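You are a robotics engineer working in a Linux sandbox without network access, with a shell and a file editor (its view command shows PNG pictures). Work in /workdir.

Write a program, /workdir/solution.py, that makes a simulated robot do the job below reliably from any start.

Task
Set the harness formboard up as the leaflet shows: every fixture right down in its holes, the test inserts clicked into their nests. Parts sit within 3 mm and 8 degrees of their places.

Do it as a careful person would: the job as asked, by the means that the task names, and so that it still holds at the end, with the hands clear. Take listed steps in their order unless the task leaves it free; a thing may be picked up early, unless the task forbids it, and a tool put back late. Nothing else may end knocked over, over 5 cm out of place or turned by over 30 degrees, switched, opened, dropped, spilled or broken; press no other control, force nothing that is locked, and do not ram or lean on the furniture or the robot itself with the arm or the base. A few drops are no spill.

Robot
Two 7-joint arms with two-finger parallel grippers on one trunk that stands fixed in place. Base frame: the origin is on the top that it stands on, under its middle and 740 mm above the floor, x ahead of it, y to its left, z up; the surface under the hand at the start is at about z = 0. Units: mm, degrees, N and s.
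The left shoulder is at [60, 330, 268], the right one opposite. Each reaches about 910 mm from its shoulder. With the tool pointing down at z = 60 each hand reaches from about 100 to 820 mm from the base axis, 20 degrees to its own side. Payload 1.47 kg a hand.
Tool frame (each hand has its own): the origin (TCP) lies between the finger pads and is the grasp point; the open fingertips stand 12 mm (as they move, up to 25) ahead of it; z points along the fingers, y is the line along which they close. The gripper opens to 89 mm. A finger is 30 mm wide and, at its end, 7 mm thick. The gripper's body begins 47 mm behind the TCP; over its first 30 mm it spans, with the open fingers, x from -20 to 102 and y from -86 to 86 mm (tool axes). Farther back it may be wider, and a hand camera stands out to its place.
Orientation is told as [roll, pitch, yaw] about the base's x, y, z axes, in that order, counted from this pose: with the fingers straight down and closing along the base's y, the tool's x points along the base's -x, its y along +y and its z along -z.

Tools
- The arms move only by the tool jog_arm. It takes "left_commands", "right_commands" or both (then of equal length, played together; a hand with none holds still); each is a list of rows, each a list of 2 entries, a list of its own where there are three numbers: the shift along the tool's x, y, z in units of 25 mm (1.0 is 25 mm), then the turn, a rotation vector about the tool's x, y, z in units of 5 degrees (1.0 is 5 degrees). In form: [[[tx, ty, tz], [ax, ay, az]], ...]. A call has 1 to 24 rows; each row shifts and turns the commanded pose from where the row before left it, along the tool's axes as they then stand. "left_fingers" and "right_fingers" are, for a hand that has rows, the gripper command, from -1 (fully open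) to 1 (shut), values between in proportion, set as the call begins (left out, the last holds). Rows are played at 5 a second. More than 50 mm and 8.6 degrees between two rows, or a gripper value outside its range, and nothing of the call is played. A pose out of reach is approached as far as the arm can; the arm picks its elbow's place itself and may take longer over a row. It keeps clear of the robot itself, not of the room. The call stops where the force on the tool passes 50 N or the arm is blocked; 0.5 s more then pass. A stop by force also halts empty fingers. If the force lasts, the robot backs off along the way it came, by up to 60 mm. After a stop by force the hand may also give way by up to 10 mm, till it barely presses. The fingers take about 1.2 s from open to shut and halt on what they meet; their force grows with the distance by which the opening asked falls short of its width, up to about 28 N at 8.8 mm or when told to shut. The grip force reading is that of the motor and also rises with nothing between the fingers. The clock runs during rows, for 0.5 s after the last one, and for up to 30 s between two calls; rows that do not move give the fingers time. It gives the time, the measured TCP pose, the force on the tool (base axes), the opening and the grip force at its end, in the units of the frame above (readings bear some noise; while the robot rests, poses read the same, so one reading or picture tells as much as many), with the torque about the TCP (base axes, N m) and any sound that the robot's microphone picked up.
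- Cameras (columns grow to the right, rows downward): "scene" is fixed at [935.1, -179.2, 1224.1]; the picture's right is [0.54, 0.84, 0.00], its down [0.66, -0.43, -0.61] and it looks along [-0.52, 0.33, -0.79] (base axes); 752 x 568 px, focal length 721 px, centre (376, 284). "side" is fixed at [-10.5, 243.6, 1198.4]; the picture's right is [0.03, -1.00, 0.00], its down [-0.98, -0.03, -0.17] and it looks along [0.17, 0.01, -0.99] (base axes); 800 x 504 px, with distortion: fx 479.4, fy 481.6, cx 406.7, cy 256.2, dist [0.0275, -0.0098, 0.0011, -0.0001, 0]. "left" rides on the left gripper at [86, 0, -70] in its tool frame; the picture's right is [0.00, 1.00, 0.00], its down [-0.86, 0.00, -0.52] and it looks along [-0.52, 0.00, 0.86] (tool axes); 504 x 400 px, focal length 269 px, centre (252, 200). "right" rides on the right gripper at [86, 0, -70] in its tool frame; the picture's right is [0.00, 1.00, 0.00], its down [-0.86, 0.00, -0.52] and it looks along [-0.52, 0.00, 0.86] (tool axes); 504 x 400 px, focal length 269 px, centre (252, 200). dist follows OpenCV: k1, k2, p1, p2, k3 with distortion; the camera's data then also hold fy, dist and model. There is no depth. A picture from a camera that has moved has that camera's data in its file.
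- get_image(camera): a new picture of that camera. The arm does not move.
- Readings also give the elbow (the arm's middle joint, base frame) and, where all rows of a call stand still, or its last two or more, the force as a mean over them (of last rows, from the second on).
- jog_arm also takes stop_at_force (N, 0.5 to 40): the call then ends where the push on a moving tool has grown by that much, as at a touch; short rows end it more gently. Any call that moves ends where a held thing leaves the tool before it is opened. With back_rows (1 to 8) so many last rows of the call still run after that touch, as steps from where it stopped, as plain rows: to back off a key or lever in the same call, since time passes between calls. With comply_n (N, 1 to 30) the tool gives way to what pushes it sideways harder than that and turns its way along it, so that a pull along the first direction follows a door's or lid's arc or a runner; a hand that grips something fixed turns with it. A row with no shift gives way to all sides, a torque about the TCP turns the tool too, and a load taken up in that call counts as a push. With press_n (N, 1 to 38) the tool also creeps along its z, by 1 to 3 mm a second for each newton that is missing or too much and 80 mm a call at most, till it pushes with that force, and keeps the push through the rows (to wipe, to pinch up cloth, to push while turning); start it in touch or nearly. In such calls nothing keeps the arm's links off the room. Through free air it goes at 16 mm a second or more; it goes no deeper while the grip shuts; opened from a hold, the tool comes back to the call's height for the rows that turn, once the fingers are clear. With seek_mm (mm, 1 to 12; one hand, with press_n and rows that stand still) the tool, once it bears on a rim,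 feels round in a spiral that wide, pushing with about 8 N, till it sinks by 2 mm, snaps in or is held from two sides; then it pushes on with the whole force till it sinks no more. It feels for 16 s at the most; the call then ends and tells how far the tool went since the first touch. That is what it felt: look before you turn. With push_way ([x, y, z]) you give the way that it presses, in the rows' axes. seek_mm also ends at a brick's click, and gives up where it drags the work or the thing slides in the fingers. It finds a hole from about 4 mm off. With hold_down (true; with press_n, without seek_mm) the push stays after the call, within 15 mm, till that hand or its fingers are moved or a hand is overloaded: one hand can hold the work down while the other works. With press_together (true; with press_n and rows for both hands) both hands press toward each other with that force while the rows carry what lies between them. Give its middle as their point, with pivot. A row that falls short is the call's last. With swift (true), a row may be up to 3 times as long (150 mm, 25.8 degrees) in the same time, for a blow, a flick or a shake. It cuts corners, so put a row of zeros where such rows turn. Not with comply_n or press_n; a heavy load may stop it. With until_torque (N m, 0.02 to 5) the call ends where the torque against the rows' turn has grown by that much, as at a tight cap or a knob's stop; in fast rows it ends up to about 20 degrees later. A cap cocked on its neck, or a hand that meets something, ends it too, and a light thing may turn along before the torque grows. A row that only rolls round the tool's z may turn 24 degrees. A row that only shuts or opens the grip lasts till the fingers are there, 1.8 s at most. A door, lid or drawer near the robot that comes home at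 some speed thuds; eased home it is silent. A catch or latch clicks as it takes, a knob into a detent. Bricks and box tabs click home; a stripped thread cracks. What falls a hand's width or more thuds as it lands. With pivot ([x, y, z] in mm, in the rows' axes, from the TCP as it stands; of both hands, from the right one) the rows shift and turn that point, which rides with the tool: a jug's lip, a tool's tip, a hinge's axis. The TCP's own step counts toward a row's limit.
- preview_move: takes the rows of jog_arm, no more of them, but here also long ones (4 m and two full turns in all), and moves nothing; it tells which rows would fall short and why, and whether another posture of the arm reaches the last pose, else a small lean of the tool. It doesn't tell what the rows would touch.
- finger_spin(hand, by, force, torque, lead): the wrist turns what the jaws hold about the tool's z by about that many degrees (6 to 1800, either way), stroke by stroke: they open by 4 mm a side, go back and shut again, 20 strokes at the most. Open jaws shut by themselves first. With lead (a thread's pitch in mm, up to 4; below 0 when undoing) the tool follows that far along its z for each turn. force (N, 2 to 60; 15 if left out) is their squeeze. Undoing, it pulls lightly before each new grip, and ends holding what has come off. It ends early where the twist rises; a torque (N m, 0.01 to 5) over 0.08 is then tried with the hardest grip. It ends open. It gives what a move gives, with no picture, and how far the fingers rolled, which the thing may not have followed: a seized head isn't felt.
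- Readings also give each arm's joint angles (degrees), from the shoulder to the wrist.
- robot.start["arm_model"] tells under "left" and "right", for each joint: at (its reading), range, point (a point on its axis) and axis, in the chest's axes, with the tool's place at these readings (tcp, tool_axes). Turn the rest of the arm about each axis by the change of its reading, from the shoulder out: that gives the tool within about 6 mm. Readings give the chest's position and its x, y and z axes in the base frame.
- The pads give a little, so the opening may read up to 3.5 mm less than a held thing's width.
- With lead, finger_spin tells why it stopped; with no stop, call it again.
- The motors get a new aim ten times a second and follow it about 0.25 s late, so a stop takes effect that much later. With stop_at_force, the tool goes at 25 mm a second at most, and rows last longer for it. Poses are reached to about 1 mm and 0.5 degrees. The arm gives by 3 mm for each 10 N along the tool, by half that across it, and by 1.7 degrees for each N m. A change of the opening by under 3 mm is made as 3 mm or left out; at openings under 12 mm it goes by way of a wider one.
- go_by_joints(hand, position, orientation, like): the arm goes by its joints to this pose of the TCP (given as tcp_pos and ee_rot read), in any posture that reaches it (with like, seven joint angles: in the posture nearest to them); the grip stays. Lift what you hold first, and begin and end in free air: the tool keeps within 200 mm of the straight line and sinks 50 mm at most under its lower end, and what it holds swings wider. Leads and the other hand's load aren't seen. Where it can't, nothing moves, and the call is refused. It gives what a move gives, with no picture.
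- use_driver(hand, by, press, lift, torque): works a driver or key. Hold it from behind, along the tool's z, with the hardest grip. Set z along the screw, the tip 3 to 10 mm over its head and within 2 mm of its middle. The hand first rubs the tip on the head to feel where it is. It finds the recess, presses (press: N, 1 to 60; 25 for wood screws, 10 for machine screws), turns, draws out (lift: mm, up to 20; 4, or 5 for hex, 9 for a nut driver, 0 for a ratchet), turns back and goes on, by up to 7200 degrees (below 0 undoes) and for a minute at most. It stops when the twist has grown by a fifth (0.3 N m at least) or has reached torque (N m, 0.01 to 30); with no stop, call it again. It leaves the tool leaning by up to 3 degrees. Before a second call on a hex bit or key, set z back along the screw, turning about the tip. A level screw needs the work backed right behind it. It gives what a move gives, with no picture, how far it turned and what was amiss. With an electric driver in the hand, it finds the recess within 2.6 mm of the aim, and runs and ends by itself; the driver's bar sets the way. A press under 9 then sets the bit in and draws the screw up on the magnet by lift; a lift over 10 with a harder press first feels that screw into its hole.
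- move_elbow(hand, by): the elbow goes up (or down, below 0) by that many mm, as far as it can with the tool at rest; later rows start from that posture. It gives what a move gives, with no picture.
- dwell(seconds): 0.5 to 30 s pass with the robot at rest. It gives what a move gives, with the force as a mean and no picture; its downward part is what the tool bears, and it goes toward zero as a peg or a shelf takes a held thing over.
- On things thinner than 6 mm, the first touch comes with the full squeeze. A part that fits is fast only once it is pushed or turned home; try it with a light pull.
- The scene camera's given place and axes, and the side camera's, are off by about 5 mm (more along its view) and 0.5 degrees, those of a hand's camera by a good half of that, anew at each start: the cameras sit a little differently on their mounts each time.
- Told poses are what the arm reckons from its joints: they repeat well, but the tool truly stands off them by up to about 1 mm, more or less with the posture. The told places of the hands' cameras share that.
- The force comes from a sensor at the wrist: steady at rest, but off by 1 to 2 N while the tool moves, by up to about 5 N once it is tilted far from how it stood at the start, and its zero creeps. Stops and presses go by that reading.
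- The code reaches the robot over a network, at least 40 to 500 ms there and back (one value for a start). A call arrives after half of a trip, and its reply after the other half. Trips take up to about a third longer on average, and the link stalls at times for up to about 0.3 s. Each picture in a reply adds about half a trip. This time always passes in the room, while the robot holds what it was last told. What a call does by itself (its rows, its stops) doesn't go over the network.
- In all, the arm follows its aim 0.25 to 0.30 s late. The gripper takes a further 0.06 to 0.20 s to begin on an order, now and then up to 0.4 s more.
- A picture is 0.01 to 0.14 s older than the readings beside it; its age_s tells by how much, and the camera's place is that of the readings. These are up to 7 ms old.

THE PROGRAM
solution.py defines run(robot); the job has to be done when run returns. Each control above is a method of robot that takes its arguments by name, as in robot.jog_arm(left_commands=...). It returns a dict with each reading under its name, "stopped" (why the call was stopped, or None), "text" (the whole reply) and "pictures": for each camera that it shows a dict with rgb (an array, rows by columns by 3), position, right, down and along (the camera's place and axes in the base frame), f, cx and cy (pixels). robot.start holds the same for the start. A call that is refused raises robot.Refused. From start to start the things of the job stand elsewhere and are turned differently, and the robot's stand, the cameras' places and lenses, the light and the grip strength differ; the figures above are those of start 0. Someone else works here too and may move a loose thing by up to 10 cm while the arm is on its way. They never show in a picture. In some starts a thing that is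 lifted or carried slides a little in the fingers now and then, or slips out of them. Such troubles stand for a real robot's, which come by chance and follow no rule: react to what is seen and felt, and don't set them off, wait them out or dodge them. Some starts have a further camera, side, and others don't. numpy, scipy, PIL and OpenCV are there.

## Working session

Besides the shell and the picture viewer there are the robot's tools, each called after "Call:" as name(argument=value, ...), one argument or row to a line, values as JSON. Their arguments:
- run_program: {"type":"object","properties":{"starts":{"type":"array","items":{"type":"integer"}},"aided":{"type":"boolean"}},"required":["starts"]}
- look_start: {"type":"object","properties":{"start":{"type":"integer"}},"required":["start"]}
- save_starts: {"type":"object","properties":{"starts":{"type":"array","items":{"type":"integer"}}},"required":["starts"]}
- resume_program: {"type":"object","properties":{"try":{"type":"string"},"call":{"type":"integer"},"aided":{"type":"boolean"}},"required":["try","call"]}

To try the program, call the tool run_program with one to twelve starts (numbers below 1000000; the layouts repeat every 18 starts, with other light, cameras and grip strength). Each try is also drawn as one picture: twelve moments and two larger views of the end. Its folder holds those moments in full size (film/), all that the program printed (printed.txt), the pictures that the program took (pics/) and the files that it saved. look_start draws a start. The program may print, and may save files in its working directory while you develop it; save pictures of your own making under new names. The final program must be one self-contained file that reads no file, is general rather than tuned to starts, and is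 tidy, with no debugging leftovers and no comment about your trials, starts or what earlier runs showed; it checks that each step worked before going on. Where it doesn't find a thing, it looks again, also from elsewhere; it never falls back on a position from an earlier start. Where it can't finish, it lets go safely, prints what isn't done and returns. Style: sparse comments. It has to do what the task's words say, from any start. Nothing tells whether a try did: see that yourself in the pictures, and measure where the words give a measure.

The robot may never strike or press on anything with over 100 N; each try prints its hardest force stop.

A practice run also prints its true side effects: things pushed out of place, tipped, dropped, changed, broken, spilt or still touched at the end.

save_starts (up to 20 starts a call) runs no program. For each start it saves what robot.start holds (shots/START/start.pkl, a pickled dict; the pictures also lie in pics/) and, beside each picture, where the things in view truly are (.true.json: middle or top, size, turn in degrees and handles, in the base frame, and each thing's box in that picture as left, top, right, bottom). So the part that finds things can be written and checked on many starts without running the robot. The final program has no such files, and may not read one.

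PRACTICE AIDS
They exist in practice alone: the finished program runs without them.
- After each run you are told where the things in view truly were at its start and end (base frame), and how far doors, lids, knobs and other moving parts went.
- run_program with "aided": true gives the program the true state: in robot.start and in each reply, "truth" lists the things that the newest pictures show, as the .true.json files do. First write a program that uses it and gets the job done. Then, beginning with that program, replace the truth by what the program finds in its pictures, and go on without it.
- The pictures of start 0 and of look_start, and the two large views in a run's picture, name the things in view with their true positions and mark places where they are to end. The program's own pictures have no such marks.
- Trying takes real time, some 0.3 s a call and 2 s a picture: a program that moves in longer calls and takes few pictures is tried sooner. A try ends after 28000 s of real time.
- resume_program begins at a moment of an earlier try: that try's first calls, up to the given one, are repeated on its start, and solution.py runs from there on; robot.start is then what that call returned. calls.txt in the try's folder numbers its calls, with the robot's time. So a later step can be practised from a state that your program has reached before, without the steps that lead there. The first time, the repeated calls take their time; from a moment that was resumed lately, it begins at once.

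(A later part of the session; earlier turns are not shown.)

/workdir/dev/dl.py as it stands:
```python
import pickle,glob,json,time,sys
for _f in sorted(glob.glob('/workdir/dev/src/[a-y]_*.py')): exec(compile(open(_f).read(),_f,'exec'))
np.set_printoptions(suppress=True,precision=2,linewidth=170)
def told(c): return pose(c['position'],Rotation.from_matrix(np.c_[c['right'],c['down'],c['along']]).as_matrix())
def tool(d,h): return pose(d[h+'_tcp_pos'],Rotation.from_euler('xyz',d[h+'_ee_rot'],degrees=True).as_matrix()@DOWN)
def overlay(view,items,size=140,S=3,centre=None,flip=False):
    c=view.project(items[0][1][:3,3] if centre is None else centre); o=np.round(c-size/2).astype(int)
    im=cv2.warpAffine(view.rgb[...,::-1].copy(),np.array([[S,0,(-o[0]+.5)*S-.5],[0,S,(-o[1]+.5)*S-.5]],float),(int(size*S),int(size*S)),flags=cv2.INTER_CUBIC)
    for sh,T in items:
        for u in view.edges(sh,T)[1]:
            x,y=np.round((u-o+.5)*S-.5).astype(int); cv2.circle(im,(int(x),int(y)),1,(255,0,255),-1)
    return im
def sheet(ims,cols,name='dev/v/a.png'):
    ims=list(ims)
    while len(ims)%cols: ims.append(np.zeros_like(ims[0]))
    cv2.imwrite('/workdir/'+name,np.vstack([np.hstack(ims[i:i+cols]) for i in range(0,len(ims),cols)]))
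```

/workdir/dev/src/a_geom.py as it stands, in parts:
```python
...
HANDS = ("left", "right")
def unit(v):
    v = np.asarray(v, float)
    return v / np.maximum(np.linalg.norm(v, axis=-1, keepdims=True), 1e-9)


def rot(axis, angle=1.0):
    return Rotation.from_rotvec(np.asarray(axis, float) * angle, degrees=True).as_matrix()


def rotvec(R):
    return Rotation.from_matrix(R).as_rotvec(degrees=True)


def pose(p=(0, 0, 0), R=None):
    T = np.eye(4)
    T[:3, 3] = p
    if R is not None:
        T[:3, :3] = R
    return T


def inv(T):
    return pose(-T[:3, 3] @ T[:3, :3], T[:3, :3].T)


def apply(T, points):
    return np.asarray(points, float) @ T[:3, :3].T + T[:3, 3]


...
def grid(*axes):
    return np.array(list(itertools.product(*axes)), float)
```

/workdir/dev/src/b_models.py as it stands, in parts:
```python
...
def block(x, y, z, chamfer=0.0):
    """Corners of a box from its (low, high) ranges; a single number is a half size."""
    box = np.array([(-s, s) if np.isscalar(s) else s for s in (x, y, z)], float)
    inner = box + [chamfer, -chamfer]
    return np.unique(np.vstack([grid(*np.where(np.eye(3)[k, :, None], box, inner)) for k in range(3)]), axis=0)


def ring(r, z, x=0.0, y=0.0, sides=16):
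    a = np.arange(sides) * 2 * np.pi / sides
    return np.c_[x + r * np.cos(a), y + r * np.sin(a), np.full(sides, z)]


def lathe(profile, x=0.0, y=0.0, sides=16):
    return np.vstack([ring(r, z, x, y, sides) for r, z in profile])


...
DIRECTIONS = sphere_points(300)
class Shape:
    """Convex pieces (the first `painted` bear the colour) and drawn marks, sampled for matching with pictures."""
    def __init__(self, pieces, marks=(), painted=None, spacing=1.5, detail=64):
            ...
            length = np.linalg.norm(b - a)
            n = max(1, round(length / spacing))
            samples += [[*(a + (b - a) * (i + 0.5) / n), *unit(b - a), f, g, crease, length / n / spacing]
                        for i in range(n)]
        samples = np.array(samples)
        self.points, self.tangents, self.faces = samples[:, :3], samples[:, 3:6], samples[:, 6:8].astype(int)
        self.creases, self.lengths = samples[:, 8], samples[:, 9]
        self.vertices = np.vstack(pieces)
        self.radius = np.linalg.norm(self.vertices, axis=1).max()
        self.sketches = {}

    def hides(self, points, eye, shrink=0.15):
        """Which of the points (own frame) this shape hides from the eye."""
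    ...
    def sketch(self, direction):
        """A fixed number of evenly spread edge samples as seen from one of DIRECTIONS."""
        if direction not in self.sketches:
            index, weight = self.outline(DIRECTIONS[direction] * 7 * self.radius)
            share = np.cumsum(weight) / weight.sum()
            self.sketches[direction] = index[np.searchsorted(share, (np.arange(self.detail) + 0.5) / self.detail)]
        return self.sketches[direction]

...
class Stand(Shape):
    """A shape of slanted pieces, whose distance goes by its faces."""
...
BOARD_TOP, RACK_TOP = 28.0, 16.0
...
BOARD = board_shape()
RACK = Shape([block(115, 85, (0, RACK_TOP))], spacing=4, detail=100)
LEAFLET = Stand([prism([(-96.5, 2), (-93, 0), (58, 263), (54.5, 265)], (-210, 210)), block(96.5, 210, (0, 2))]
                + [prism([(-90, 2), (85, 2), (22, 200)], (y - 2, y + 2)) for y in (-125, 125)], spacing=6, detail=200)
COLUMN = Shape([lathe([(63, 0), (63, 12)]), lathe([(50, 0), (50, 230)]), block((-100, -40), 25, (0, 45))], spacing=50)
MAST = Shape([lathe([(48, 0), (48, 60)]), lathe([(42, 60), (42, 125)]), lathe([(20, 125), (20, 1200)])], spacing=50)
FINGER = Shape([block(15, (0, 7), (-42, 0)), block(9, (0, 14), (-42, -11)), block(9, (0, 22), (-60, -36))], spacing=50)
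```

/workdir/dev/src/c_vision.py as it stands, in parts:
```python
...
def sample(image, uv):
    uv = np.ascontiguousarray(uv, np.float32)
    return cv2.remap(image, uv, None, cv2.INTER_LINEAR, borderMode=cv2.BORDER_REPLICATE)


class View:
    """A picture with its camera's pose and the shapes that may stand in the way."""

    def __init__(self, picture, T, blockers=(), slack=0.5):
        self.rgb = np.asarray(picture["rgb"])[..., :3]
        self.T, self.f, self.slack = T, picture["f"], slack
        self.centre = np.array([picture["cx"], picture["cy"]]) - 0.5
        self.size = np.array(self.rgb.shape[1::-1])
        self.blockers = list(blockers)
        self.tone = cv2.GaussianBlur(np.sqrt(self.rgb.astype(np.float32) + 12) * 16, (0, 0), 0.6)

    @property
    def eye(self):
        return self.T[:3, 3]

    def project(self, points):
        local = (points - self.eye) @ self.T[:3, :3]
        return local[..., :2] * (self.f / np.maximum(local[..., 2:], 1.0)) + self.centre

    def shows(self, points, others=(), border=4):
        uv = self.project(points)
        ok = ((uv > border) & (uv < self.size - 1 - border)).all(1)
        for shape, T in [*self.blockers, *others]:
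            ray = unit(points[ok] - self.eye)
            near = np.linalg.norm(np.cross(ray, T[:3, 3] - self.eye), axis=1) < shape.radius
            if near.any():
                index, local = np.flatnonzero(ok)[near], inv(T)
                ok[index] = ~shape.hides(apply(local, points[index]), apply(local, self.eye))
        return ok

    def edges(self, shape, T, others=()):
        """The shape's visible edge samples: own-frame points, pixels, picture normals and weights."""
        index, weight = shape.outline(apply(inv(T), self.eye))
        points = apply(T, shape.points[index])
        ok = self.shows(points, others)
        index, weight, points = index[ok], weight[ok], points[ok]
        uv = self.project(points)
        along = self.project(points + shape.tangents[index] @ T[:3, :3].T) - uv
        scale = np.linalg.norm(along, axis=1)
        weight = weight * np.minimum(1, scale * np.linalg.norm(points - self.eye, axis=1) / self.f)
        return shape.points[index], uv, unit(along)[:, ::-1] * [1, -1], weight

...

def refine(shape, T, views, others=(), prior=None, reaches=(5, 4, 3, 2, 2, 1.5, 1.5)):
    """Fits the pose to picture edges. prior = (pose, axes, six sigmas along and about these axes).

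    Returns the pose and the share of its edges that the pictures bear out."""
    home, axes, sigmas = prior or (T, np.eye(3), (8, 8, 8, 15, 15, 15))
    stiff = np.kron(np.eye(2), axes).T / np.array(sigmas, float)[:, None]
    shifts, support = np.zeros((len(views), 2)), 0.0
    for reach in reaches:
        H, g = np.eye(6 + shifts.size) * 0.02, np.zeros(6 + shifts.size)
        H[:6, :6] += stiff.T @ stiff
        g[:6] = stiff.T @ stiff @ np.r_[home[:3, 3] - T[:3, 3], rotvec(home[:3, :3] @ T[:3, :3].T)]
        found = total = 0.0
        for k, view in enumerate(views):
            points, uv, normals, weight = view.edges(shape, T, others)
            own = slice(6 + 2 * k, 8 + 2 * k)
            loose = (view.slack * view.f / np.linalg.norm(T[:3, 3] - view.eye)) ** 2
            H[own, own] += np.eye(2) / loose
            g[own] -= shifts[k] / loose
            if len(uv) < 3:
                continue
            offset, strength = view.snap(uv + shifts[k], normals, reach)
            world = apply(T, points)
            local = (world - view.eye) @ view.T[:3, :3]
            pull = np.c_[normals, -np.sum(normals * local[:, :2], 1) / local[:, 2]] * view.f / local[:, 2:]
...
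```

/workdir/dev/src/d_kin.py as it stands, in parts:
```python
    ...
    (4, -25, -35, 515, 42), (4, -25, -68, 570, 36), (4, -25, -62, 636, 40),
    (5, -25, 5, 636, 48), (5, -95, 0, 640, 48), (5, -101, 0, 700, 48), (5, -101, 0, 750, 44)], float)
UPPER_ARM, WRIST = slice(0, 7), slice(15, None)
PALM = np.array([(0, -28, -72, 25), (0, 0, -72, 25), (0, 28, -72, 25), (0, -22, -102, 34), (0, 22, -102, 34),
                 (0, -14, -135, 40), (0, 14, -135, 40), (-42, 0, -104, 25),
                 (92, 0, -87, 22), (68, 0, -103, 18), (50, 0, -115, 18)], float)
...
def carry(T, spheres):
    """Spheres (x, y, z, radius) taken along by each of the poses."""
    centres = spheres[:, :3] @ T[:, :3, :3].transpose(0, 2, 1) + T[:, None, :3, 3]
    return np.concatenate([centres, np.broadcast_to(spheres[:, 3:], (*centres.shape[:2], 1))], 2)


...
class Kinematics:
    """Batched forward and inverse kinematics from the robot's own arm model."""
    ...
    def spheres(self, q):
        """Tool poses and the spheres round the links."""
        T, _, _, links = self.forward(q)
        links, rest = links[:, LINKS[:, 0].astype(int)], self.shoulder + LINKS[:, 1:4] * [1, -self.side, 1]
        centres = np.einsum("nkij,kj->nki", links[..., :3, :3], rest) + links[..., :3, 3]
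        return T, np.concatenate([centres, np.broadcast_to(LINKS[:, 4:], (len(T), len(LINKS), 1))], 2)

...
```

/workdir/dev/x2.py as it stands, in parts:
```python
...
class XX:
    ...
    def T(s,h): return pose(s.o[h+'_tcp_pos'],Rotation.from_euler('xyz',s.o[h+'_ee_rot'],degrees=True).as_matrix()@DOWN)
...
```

View /workdir/dev/v/a.png

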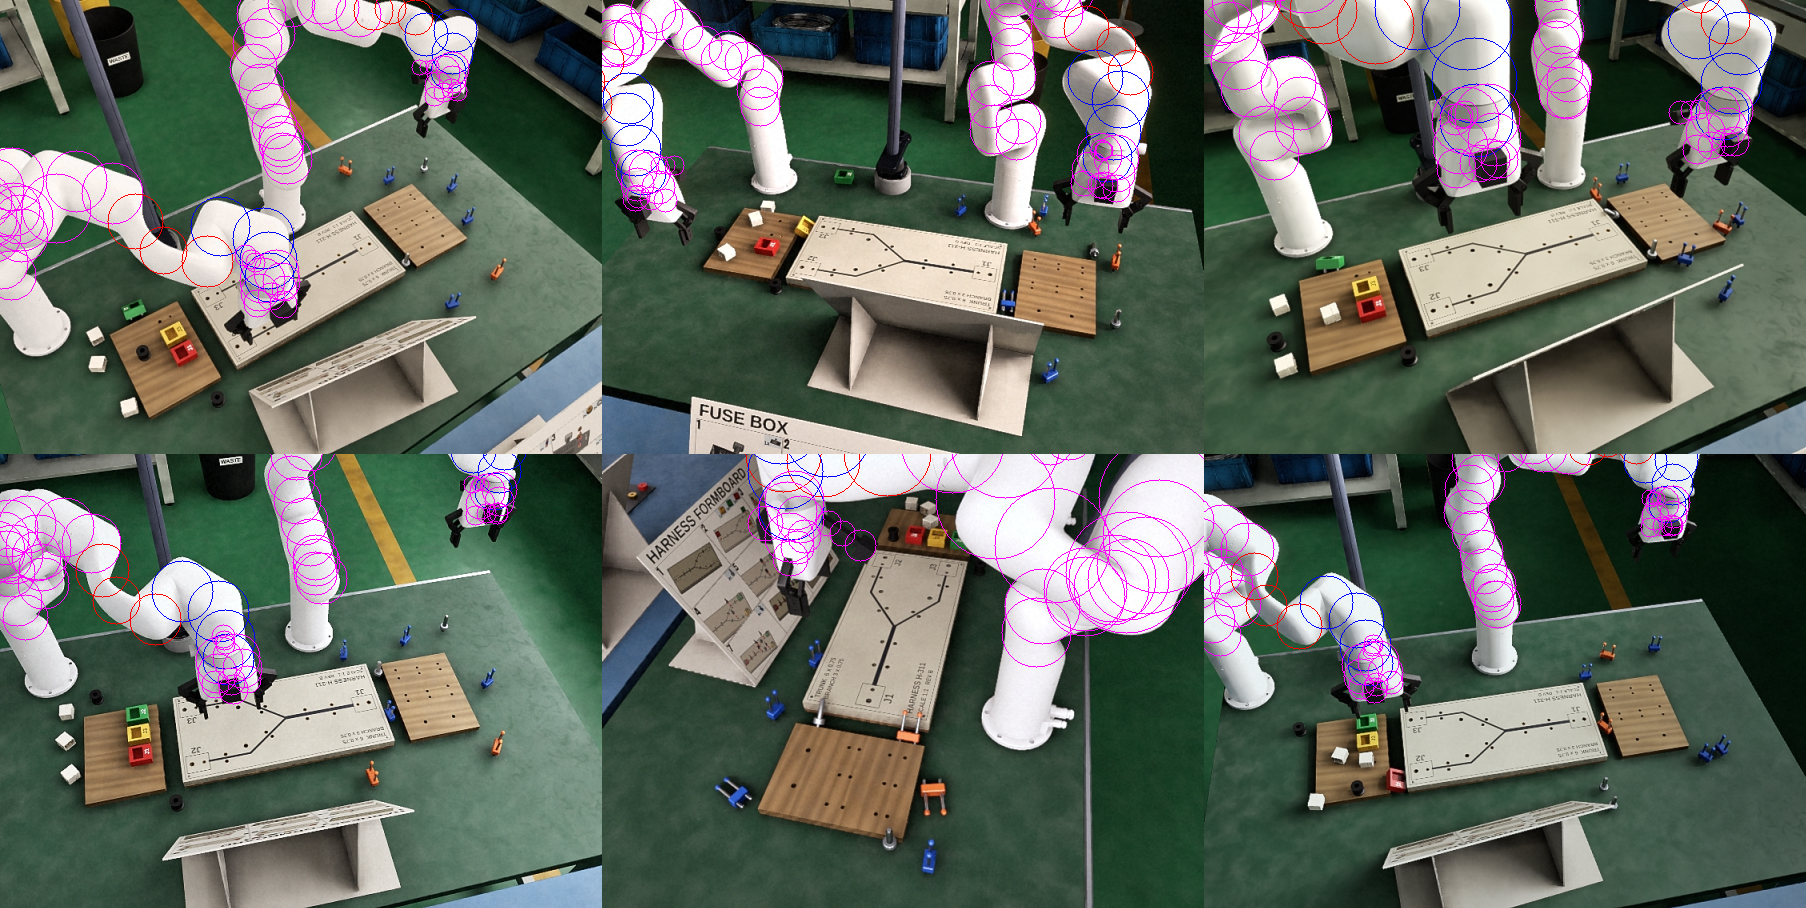

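```bash
cd /workdir; cat > /tmp/t.py <<'E'
exec(open('/workdir/dev/dl.py').read())
acc={}
ims=[]
for s in range(18):
    d=pickle.load(open(f'shots/{s}/start.pkl','rb')); c=d['pictures']['scene']; v=View(c,told(c))
    ch=pose(d['chest position'],np.array(d['chest axes']).T); hsv=cv2.cvtColor(v.rgb,cv2.COLOR_RGB2HSV); white=(hsv[...,1]<60)&(hsv[...,2]>70)
    for h in HANDS:
        K=Kinematics(d['arm_model'][h],ch)
        for side in (1,-1):
            K.side=side; T,sp=K.spheres(d[h+'_joint angles'])
            for k,b in enumerate(sp[0]):
                m=np.zeros(white.shape,np.uint8); u=v.project(b[:3]); cv2.circle(m,(int(u[0]),int(u[1])),int(.9*b[3]*v.f/((b[:3]-v.eye)@v.T[:3,2])),1,-1)
                if m.sum()>300: acc.setdefault((h,side),{}).setdefault(k,[]).append(white[m>0].mean())
            if s in (1,6) and h=='left':
                im=v.rgb[...,::-1].copy()
                for k,b in enumerate(sp[0]):
                    u=v.project(b[:3]); cv2.circle(im,(int(u[0]),int(u[1])),int(b[3]*v.f/((b[:3]-v.eye)@v.T[:3,2])),(255,0,255) if k<15 or k>21 else (0,0,255) if k<18 else (255,0,0),1)
                ims.append(im[:300,400:])
for k,a in acc.items(): print(k,np.array([np.mean(a[i]) for i in range(22)]))
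sheet([cv2.resize(i,None,fx=1.5,fy=1.5) for i in ims],2)
E
python3 /tmp/t.py
```

```text
('left', 1) [0.98 0.99 0.99 0.99 0.99 0.97 0.98 0.96 0.97 0.96 0.99 0.92 0.94 1.   0.99 0.94 0.94 0.94 0.99 0.98 0.97 0.98]
('left', -1) [0.98 0.99 0.74 0.71 0.74 0.97 0.98 0.96 0.97 0.99 0.87 0.59 0.86 1.   0.99 0.75 0.5  0.87 0.99 0.98 0.97 0.98]
('right', 1) [0.97 0.99 0.65 0.5  0.57 0.99 0.97 0.97 0.97 0.96 0.91 0.81 0.69 0.97 0.99 0.6  0.22 0.76 0.98 1.   0.98 0.98]
('right', -1) [0.97 0.99 0.99 0.99 0.99 0.99 0.97 0.97 0.97 0.97 0.98 0.99 0.96 0.97 0.99 0.93 0.91 0.98 0.98 1.   0.98 0.98]
```

View /workdir/dev/v/a.png

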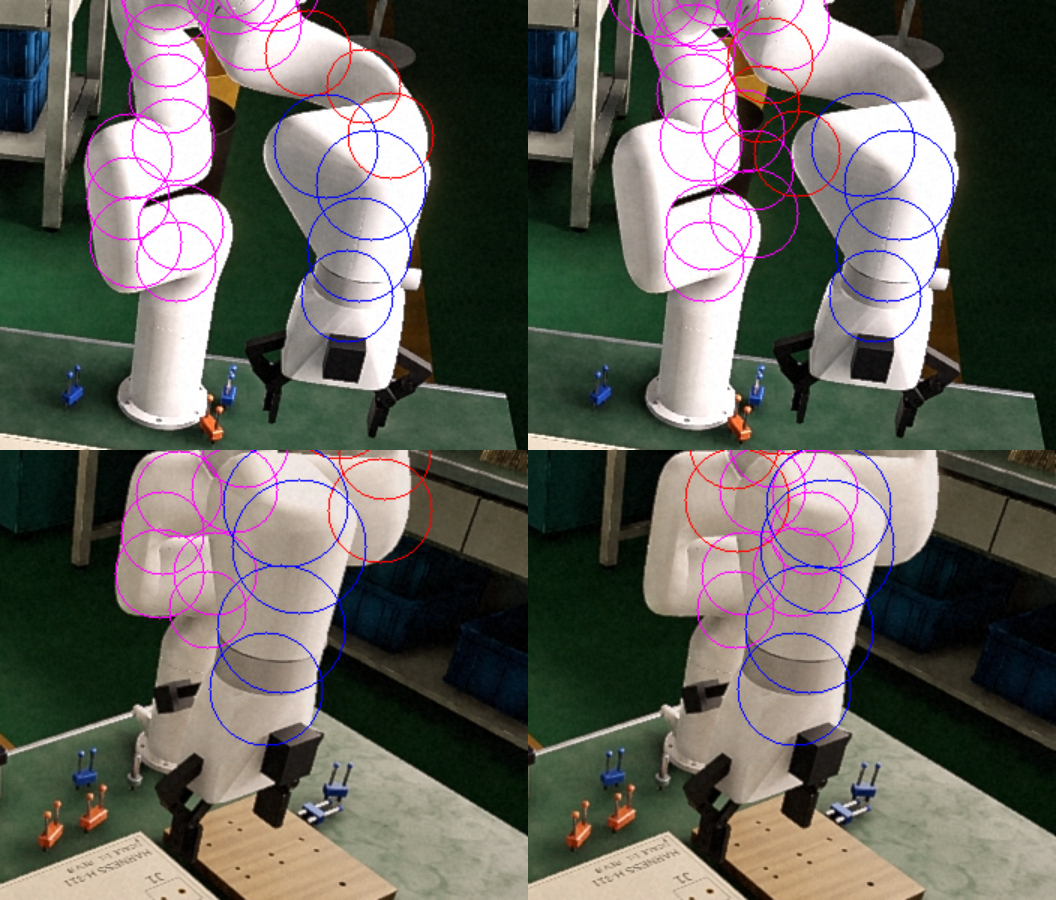

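```bash
cd /workdir; python3 - <<'E'
import re
p='dev/src/b_models.py'; s=open(p).read()
s=s.replace('''MAST = Shape([lathe([(48, 0), (48, 60)]), lathe([(42, 60), (42, 125)]), lathe([(20, 125), (20, 1200)])], spacing=50)
''','''MAST = Stand([lathe([(48, 0), (48, 45), (40, 85)]), block((-115, 52), 26, (70, 125), 8),
              np.vstack([ring(20, 100, -12), ring(20, 1000, -226)])], spacing=50)
''')
s=s.replace('''        self.radius = np.linalg.norm(self.vertices, axis=1).max()
''','''        self.radius = np.linalg.norm(self.vertices, axis=1).max()
        self.low, self.high = self.vertices.min(0), self.vertices.max(0)
''')
open(p,'w').write(s)
p='dev/src/d_kin.py'; s=open(p).read()
s=s.replace("(5, -25, 5, 636, 48)","(5, -25, 10, 636, 52)")
open(p,'w').write(s)
p='dev/src/c_vision.py'; s=open(p).read()
s=s.replace('''    """A picture with its camera's pose and the shapes that may stand in the way."""

    def __init__(self, picture, T, blockers=(), slack=0.5):''','''    """A picture with its camera's pose and the shapes and spheres that may stand in the way."""

    def __init__(self, picture, T, blockers=(), spheres=np.zeros((0, 4)), slack=0.5):''')
s=s.replace("self.blockers = list(blockers)","self.blockers, self.spheres = list(blockers), spheres")
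a=s.index("    def shows(self"); b=s.index("    def edges(self")
s=s[:a]+'''    def scale(self, point):
        """Pixels to the millimetre at a point."""
        return self.f / max((point - self.eye) @ self.T[:3, 2], 1.0)

    def shows(self, points, others=()):
        uv = self.project(points)
        ok = ((uv > 4) & (uv < self.size - 5)).all(1)
        ok[ok] = in_sight(self.eye, points[ok], [*self.blockers, *others], self.spheres)
        return ok

'''+s[b:]
s=s.replace('''class View:''','''def in_sight(eye, points, things, spheres=np.zeros((0, 4))):
    length, ray = np.linalg.norm(points - eye, axis=1), unit(points - eye)
    along = np.clip(ray @ (spheres[:, :3] - eye).T, 0, length[:, None])
    aside = ((spheres[:, :3] - eye) ** 2).sum(1) - 2 * along * (ray @ (spheres[:, :3] - eye).T) + along ** 2
    ok = (aside > spheres[:, 3] ** 2).all(1)
    for shape, T in things:
        local = inv(T)
        start, way = apply(local, eye), ray @ T[:3, :3]
        t = (np.array([shape.low, shape.high]) - start)[:, None] / np.where(way == 0, 1e-9, way)
        near = ok & (np.maximum(t.min(0).max(1), 0) < np.minimum(t.max(0).min(1), length))
        if near.any():
            ok[near] = ~shape.hides(apply(local, points[near]), start)
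    return ok


class View:''')
s=s.replace('''

def refine(''','''
    def responses(self, point, half, cell, others):
        """Edge strength in eight directions on a grid of cells (pixels wide) round a point, and the cells in sight."""
        fine = int(np.ceil(cell))
        steps = (np.arange((2 * half + 1) * fine) - (fine - 1) / 2 - half * fine) * cell / fine
        uv = self.project(point) + np.stack(np.meshgrid(steps, steps), 2)
        gy, gx = (sample(self.tone, uv + d) - sample(self.tone, uv - d) for d in ([0, 0.7], [0.7, 0]))
        across = np.stack([np.linalg.norm(gx * np.cos(a) + gy * np.sin(a), axis=2)
                           for a in np.arange(8) * np.pi / 8], 2).astype(np.float32)
        strength = np.clip((across - 1.5 * np.roll(across, 4, 2) - 4) / 16, 0, 1)
        strength = cv2.GaussianBlur(cv2.dilate(strength, np.ones((fine | 1, fine | 1))), (0, 0), 0.6 * fine)
        strength = strength[fine // 2::fine, fine // 2::fine]
        uv = uv[fine // 2::fine, fine // 2::fine]
        rays = np.concatenate([(uv - self.centre) / self.f, np.ones_like(uv[..., :1])], 2)
        points = apply(self.T, rays.reshape(-1, 3) * self.f / self.scale(point))
        return strength - 0.4 * strength.mean(2, keepdims=True), self.shows(points, others).reshape(uv.shape[:2])


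def search(shape, views, centre, turns, offsets, tolerance, others=()):
    """How well the pictures' edges fit the shape in each of the turns at each of the offsets from the centre."""
    scores = np.zeros((len(turns), len(offsets)), np.float32)
    for view in views:
        cell = max(1.0, tolerance * view.scale(centre))
        shifts = np.rint((view.project(centre + offsets) - view.project(centre)) / cell).astype(int)
        reach = np.abs(shifts).max()
        seen = (unit(view.eye - centre) @ turns @ DIRECTIONS.T).argmax(1)
        index = np.array([shape.sketch(k) for k in seen])
        points = centre + shape.points[index] @ turns.transpose(0, 2, 1)
        uv = view.project(points)
        along = view.project(points + shape.tangents[index] @ turns.transpose(0, 2, 1)) - uv
        bins = np.rint(np.arctan2(along[..., 0], -along[..., 1]) * 8 / np.pi).astype(int) % 8
        cells = np.clip(np.rint((uv - view.project(centre)) / cell).astype(int), -150, 150)
        half = np.abs(cells).max() + reach
        strength, visible = view.responses(centre, half, cell, others)
        strength[~visible] = 0.15
        windows = np.lib.stride_tricks.sliding_window_view(strength.transpose(2, 0, 1).copy(), (2 * reach + 1,) * 2, (1, 2))
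        cells += half - reach
        maps = sum(windows[bins[:, k], cells[:, k, 1], cells[:, k, 0]] for k in range(shape.detail))
        scores += maps[:, shifts[:, 1] + reach, shifts[:, 0] + reach] / shape.detail / len(views)
    return scores


def refine(''')
s=s.replace("loose = (view.slack * view.f / np.linalg.norm(T[:3, 3] - view.eye)) ** 2","loose = (view.slack * view.f / np.linalg.norm(T[:3, 3] - view.eye)) ** 2")
open(p,'w').write(s)
E
cat > dev/src/e_find.py <<'E'


# ---------------------------------------------------------------- finding the furniture

def flat_prior(T, spread, turn, level=0.3):
    return T, np.eye(3), (spread, spread, level, level / 4, level / 4, turn)


def find_flat(shape, views, places, yaws, others=(), level=0.3):
    """The best fit of an upright thing within 40 mm of one of the places."""
    turns = np.array([rot(Z, yaw) for yaw in yaws])
    offsets = grid(np.arange(-40, 41, 4), np.arange(-40, 41, 4), [0])
    found = []
    for place in places:
        scores = search(shape, [v for v in views if v.scale(place) < 3] or views, place, turns, offsets, 5, others)
        i, j = np.unravel_index(scores.argmax(), scores.shape)
        found.append((scores[i, j], pose(place + offsets[j], turns[i])))
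    found.sort(key=lambda f: -f[0])
    fits = [refine(shape, T, views, others, flat_prior(T, 30, 5, level), (10, 8, 6, 4, 3, 2, 2, 1.5)) for _, T in found[:3]]
    return max(fits, key=lambda fit: fit[1])


def fit_mount(tools, views, boards, mount):
    """The camera's true place on the hand and the board's pose, from where each view saw the board."""
    spots = grid(np.linspace(-100, 100, 5), np.linspace(-230, 230, 11), [BOARD_TOP])
    seen = [spots[view.shows(apply(B, spots))] for view, B in zip(views, boards)]

    def poses(p):
        return mount @ pose(p[:3], rot(p[3:6])), boards[0] @ pose(p[6:9], rot(p[9:]))

    def misfit(p):
        M, board = poses(p)
        rows = [p[:6] * [0.02, 0.02, 0.02, 0.2, 0.2, 0.2], [board[2, 3] * 0.2, *board[2, :2] * 200]]
        for T, view, B, points in zip(tools, views, boards, seen):
            local = apply(inv(T @ M) @ board, points)
            uv = local[:, :2] * view.f / local[:, 2:] + view.centre
            rows.append((uv - view.project(apply(B, points))).ravel() / len(points) ** 0.5)
        return np.concatenate(rows)

    fit = least_squares(misfit, np.zeros(12))
    return *poses(fit.x), np.sqrt(np.sum(fit.fun[9:] ** 2) / len(views))
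E
cat > /tmp/t.py <<'E'
exec(open('/workdir/dev/dl.py').read())
ims=[]
for s in range(18):
    d=pickle.load(open(f'shots/{s}/start.pkl','rb')); c=d['pictures']['scene']
    ch=pose(d['chest position'],np.array(d['chest axes']).T)
    sp=[]
    for h in HANDS:
        K=Kinematics(d['arm_model'][h],ch); T,a=K.spheres(d[h+'_joint angles']); sp+=[a[0],carry(T,PALM)[0]]
    v=View(c,told(c),spheres=np.vstack(sp)); t=time.time()
    B,sb=find_flat(BOARD,[v],grid((230,300,370),range(-420,421,70),[0]),range(-6,7,3),level=8); t1=time.time()-t
    L,sl=find_flat(LEAFLET,[v],B[:3,3]+grid((270,340),range(-190,100,70),[0]),range(-16,17,2),level=8)
    print(s,B[:3,3],rotvec(B[:3,:3]),round(sb,2),L[:3,3]-B[:3,3],rotvec(L[:3,:3]),round(sl,2),round(t1,1),round(time.time()-t,1))
    im=v.rgb[...,::-1].copy()
    for sh,T in ((BOARD,B),(LEAFLET,L),(RACK,B@pose([0,360,0])),(RACK,B@pose([0,-360,0]))):
        for u in v.edges(sh,T)[1]: cv2.circle(im,(round(u[0]),round(u[1])),1,(255,0,255),-1)
    ims.append(cv2.resize(im,(470,355),interpolation=cv2.INTER_AREA))
sheet(ims[:16],4)
E
python3 /tmp/t.py
```

```text
0 [278.66 239.03 -17.38] [ 0.51 -1.03 -0.88] 0.77 [302.76 -53.98  19.74] [-0.95 -0.42 -7.8 ] 0.9 2.7 3.3
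1 [329.64 107.66  -8.16] [ 0.38 -0.61  0.28] 0.69 [276.51 115.3    7.55] [ 0.75  1.1  -1.9 ] 0.74 2.4 3.3
2 [317.62 102.97  -9.42] [ 0.98 -1.25 -0.3 ] 0.76 [324.55 -27.55  10.21] [-0.01  0.16  4.56] 0.74 2.9 4.2
3 [318.14 321.54 -16.22] [ 1.16 -0.76 -0.46] 0.76 [ 245.39 -127.16   15.74] [ 0.31 -0.25  0.75] 0.85 3.2 4.3
4 [ 266.36 -224.86   -8.37] [ 0.79  0.19 -0.06] 0.82 [ 291.36 -118.79   13.21] [ 0.39 -0.23  2.22] 0.77 2.0 3.1
5 [ 256.85 -246.63  -17.5 ] [ 0.24 -0.17 -0.69] 0.81 [315.18 -54.79  14.4 ] [-0.94  0.45 -1.26] 0.81 2.2 3.7
6 [312.35 -96.93 -11.09] [ 1.05 -1.04 -0.56] 0.76 [326.77  68.45  16.03] [-0.6  -0.04 -3.73] 0.82 2.9 4.4
7 [253.13 -73.22 -23.59] [-2.75 -0.48  2.13] 0.67 [348.77 -30.51  30.13] [-0.03  0.43  4.94] 0.76 2.5 3.4
8 [317.57 190.41  -0.89] [ 0.02 -1.83  0.39] 0.75 [331.12 -52.92   5.26] [ 0.07  0.05 -0.79] 0.86 2.0 2.8
9 [ 318.25 -200.86   -2.9 ] [ 0.23  0.53 -0.07] 0.9 [ 251.84 -115.14    9.79] [-0.57  0.01 -0.97] 0.84 2.0 3.0
10 [ 254.12 -246.31  -22.34] [ 0.08 -0.37  0.03] 0.82 [342.49 -38.33  23.67] [-1.03  0.34 -2.59] 0.8 2.0 2.9
11 [323.91  54.82  -6.82] [ 0.47 -1.78 -0.4 ] 0.75 [286.67  72.53   6.13] [-0.12 -0.21 -2.02] 0.78 2.0 3.1
12 [320.05 140.1   -1.63] [-0.49 -0.25 -0.15] 0.79 [304.52 -13.42  -1.87] [-0.2  -0.21 -4.67] 0.77 1.8 2.9
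13 [288.58 110.84 -38.38] [ 4.97 -0.7   2.62] 0.32 [ 240.34 -115.01    9.49] [ 1.93 -1.   -1.34] 0.35 2.0 2.6
14 [ 313.41 -213.99  -14.22] [ 0.17 -1.06 -0.75] 0.79 [305.13  41.23  10.54] [-1.04  0.12 -3.51] 0.78 2.3 3.6
15 [320.49 296.04  -2.57] [-0.01 -1.67 -0.26] 0.8 [323.38 -70.53   5.84] [-0.19  0.13  5.42] 0.91 2.1 2.6
16 [321.41  94.28  -6.24] [-0.81  0.    0.58] 0.84 [238.85 -51.53  17.69] [ 0.35 -0.25  0.38] 0.85 2.1 2.9
17 [316.52  88.89 -11.83] [-0.37 -0.22  0.81] 0.77 [269.22 -67.19   6.31] [ 0.11 -0.02 -3.86] 0.78 2.5 3.9
```

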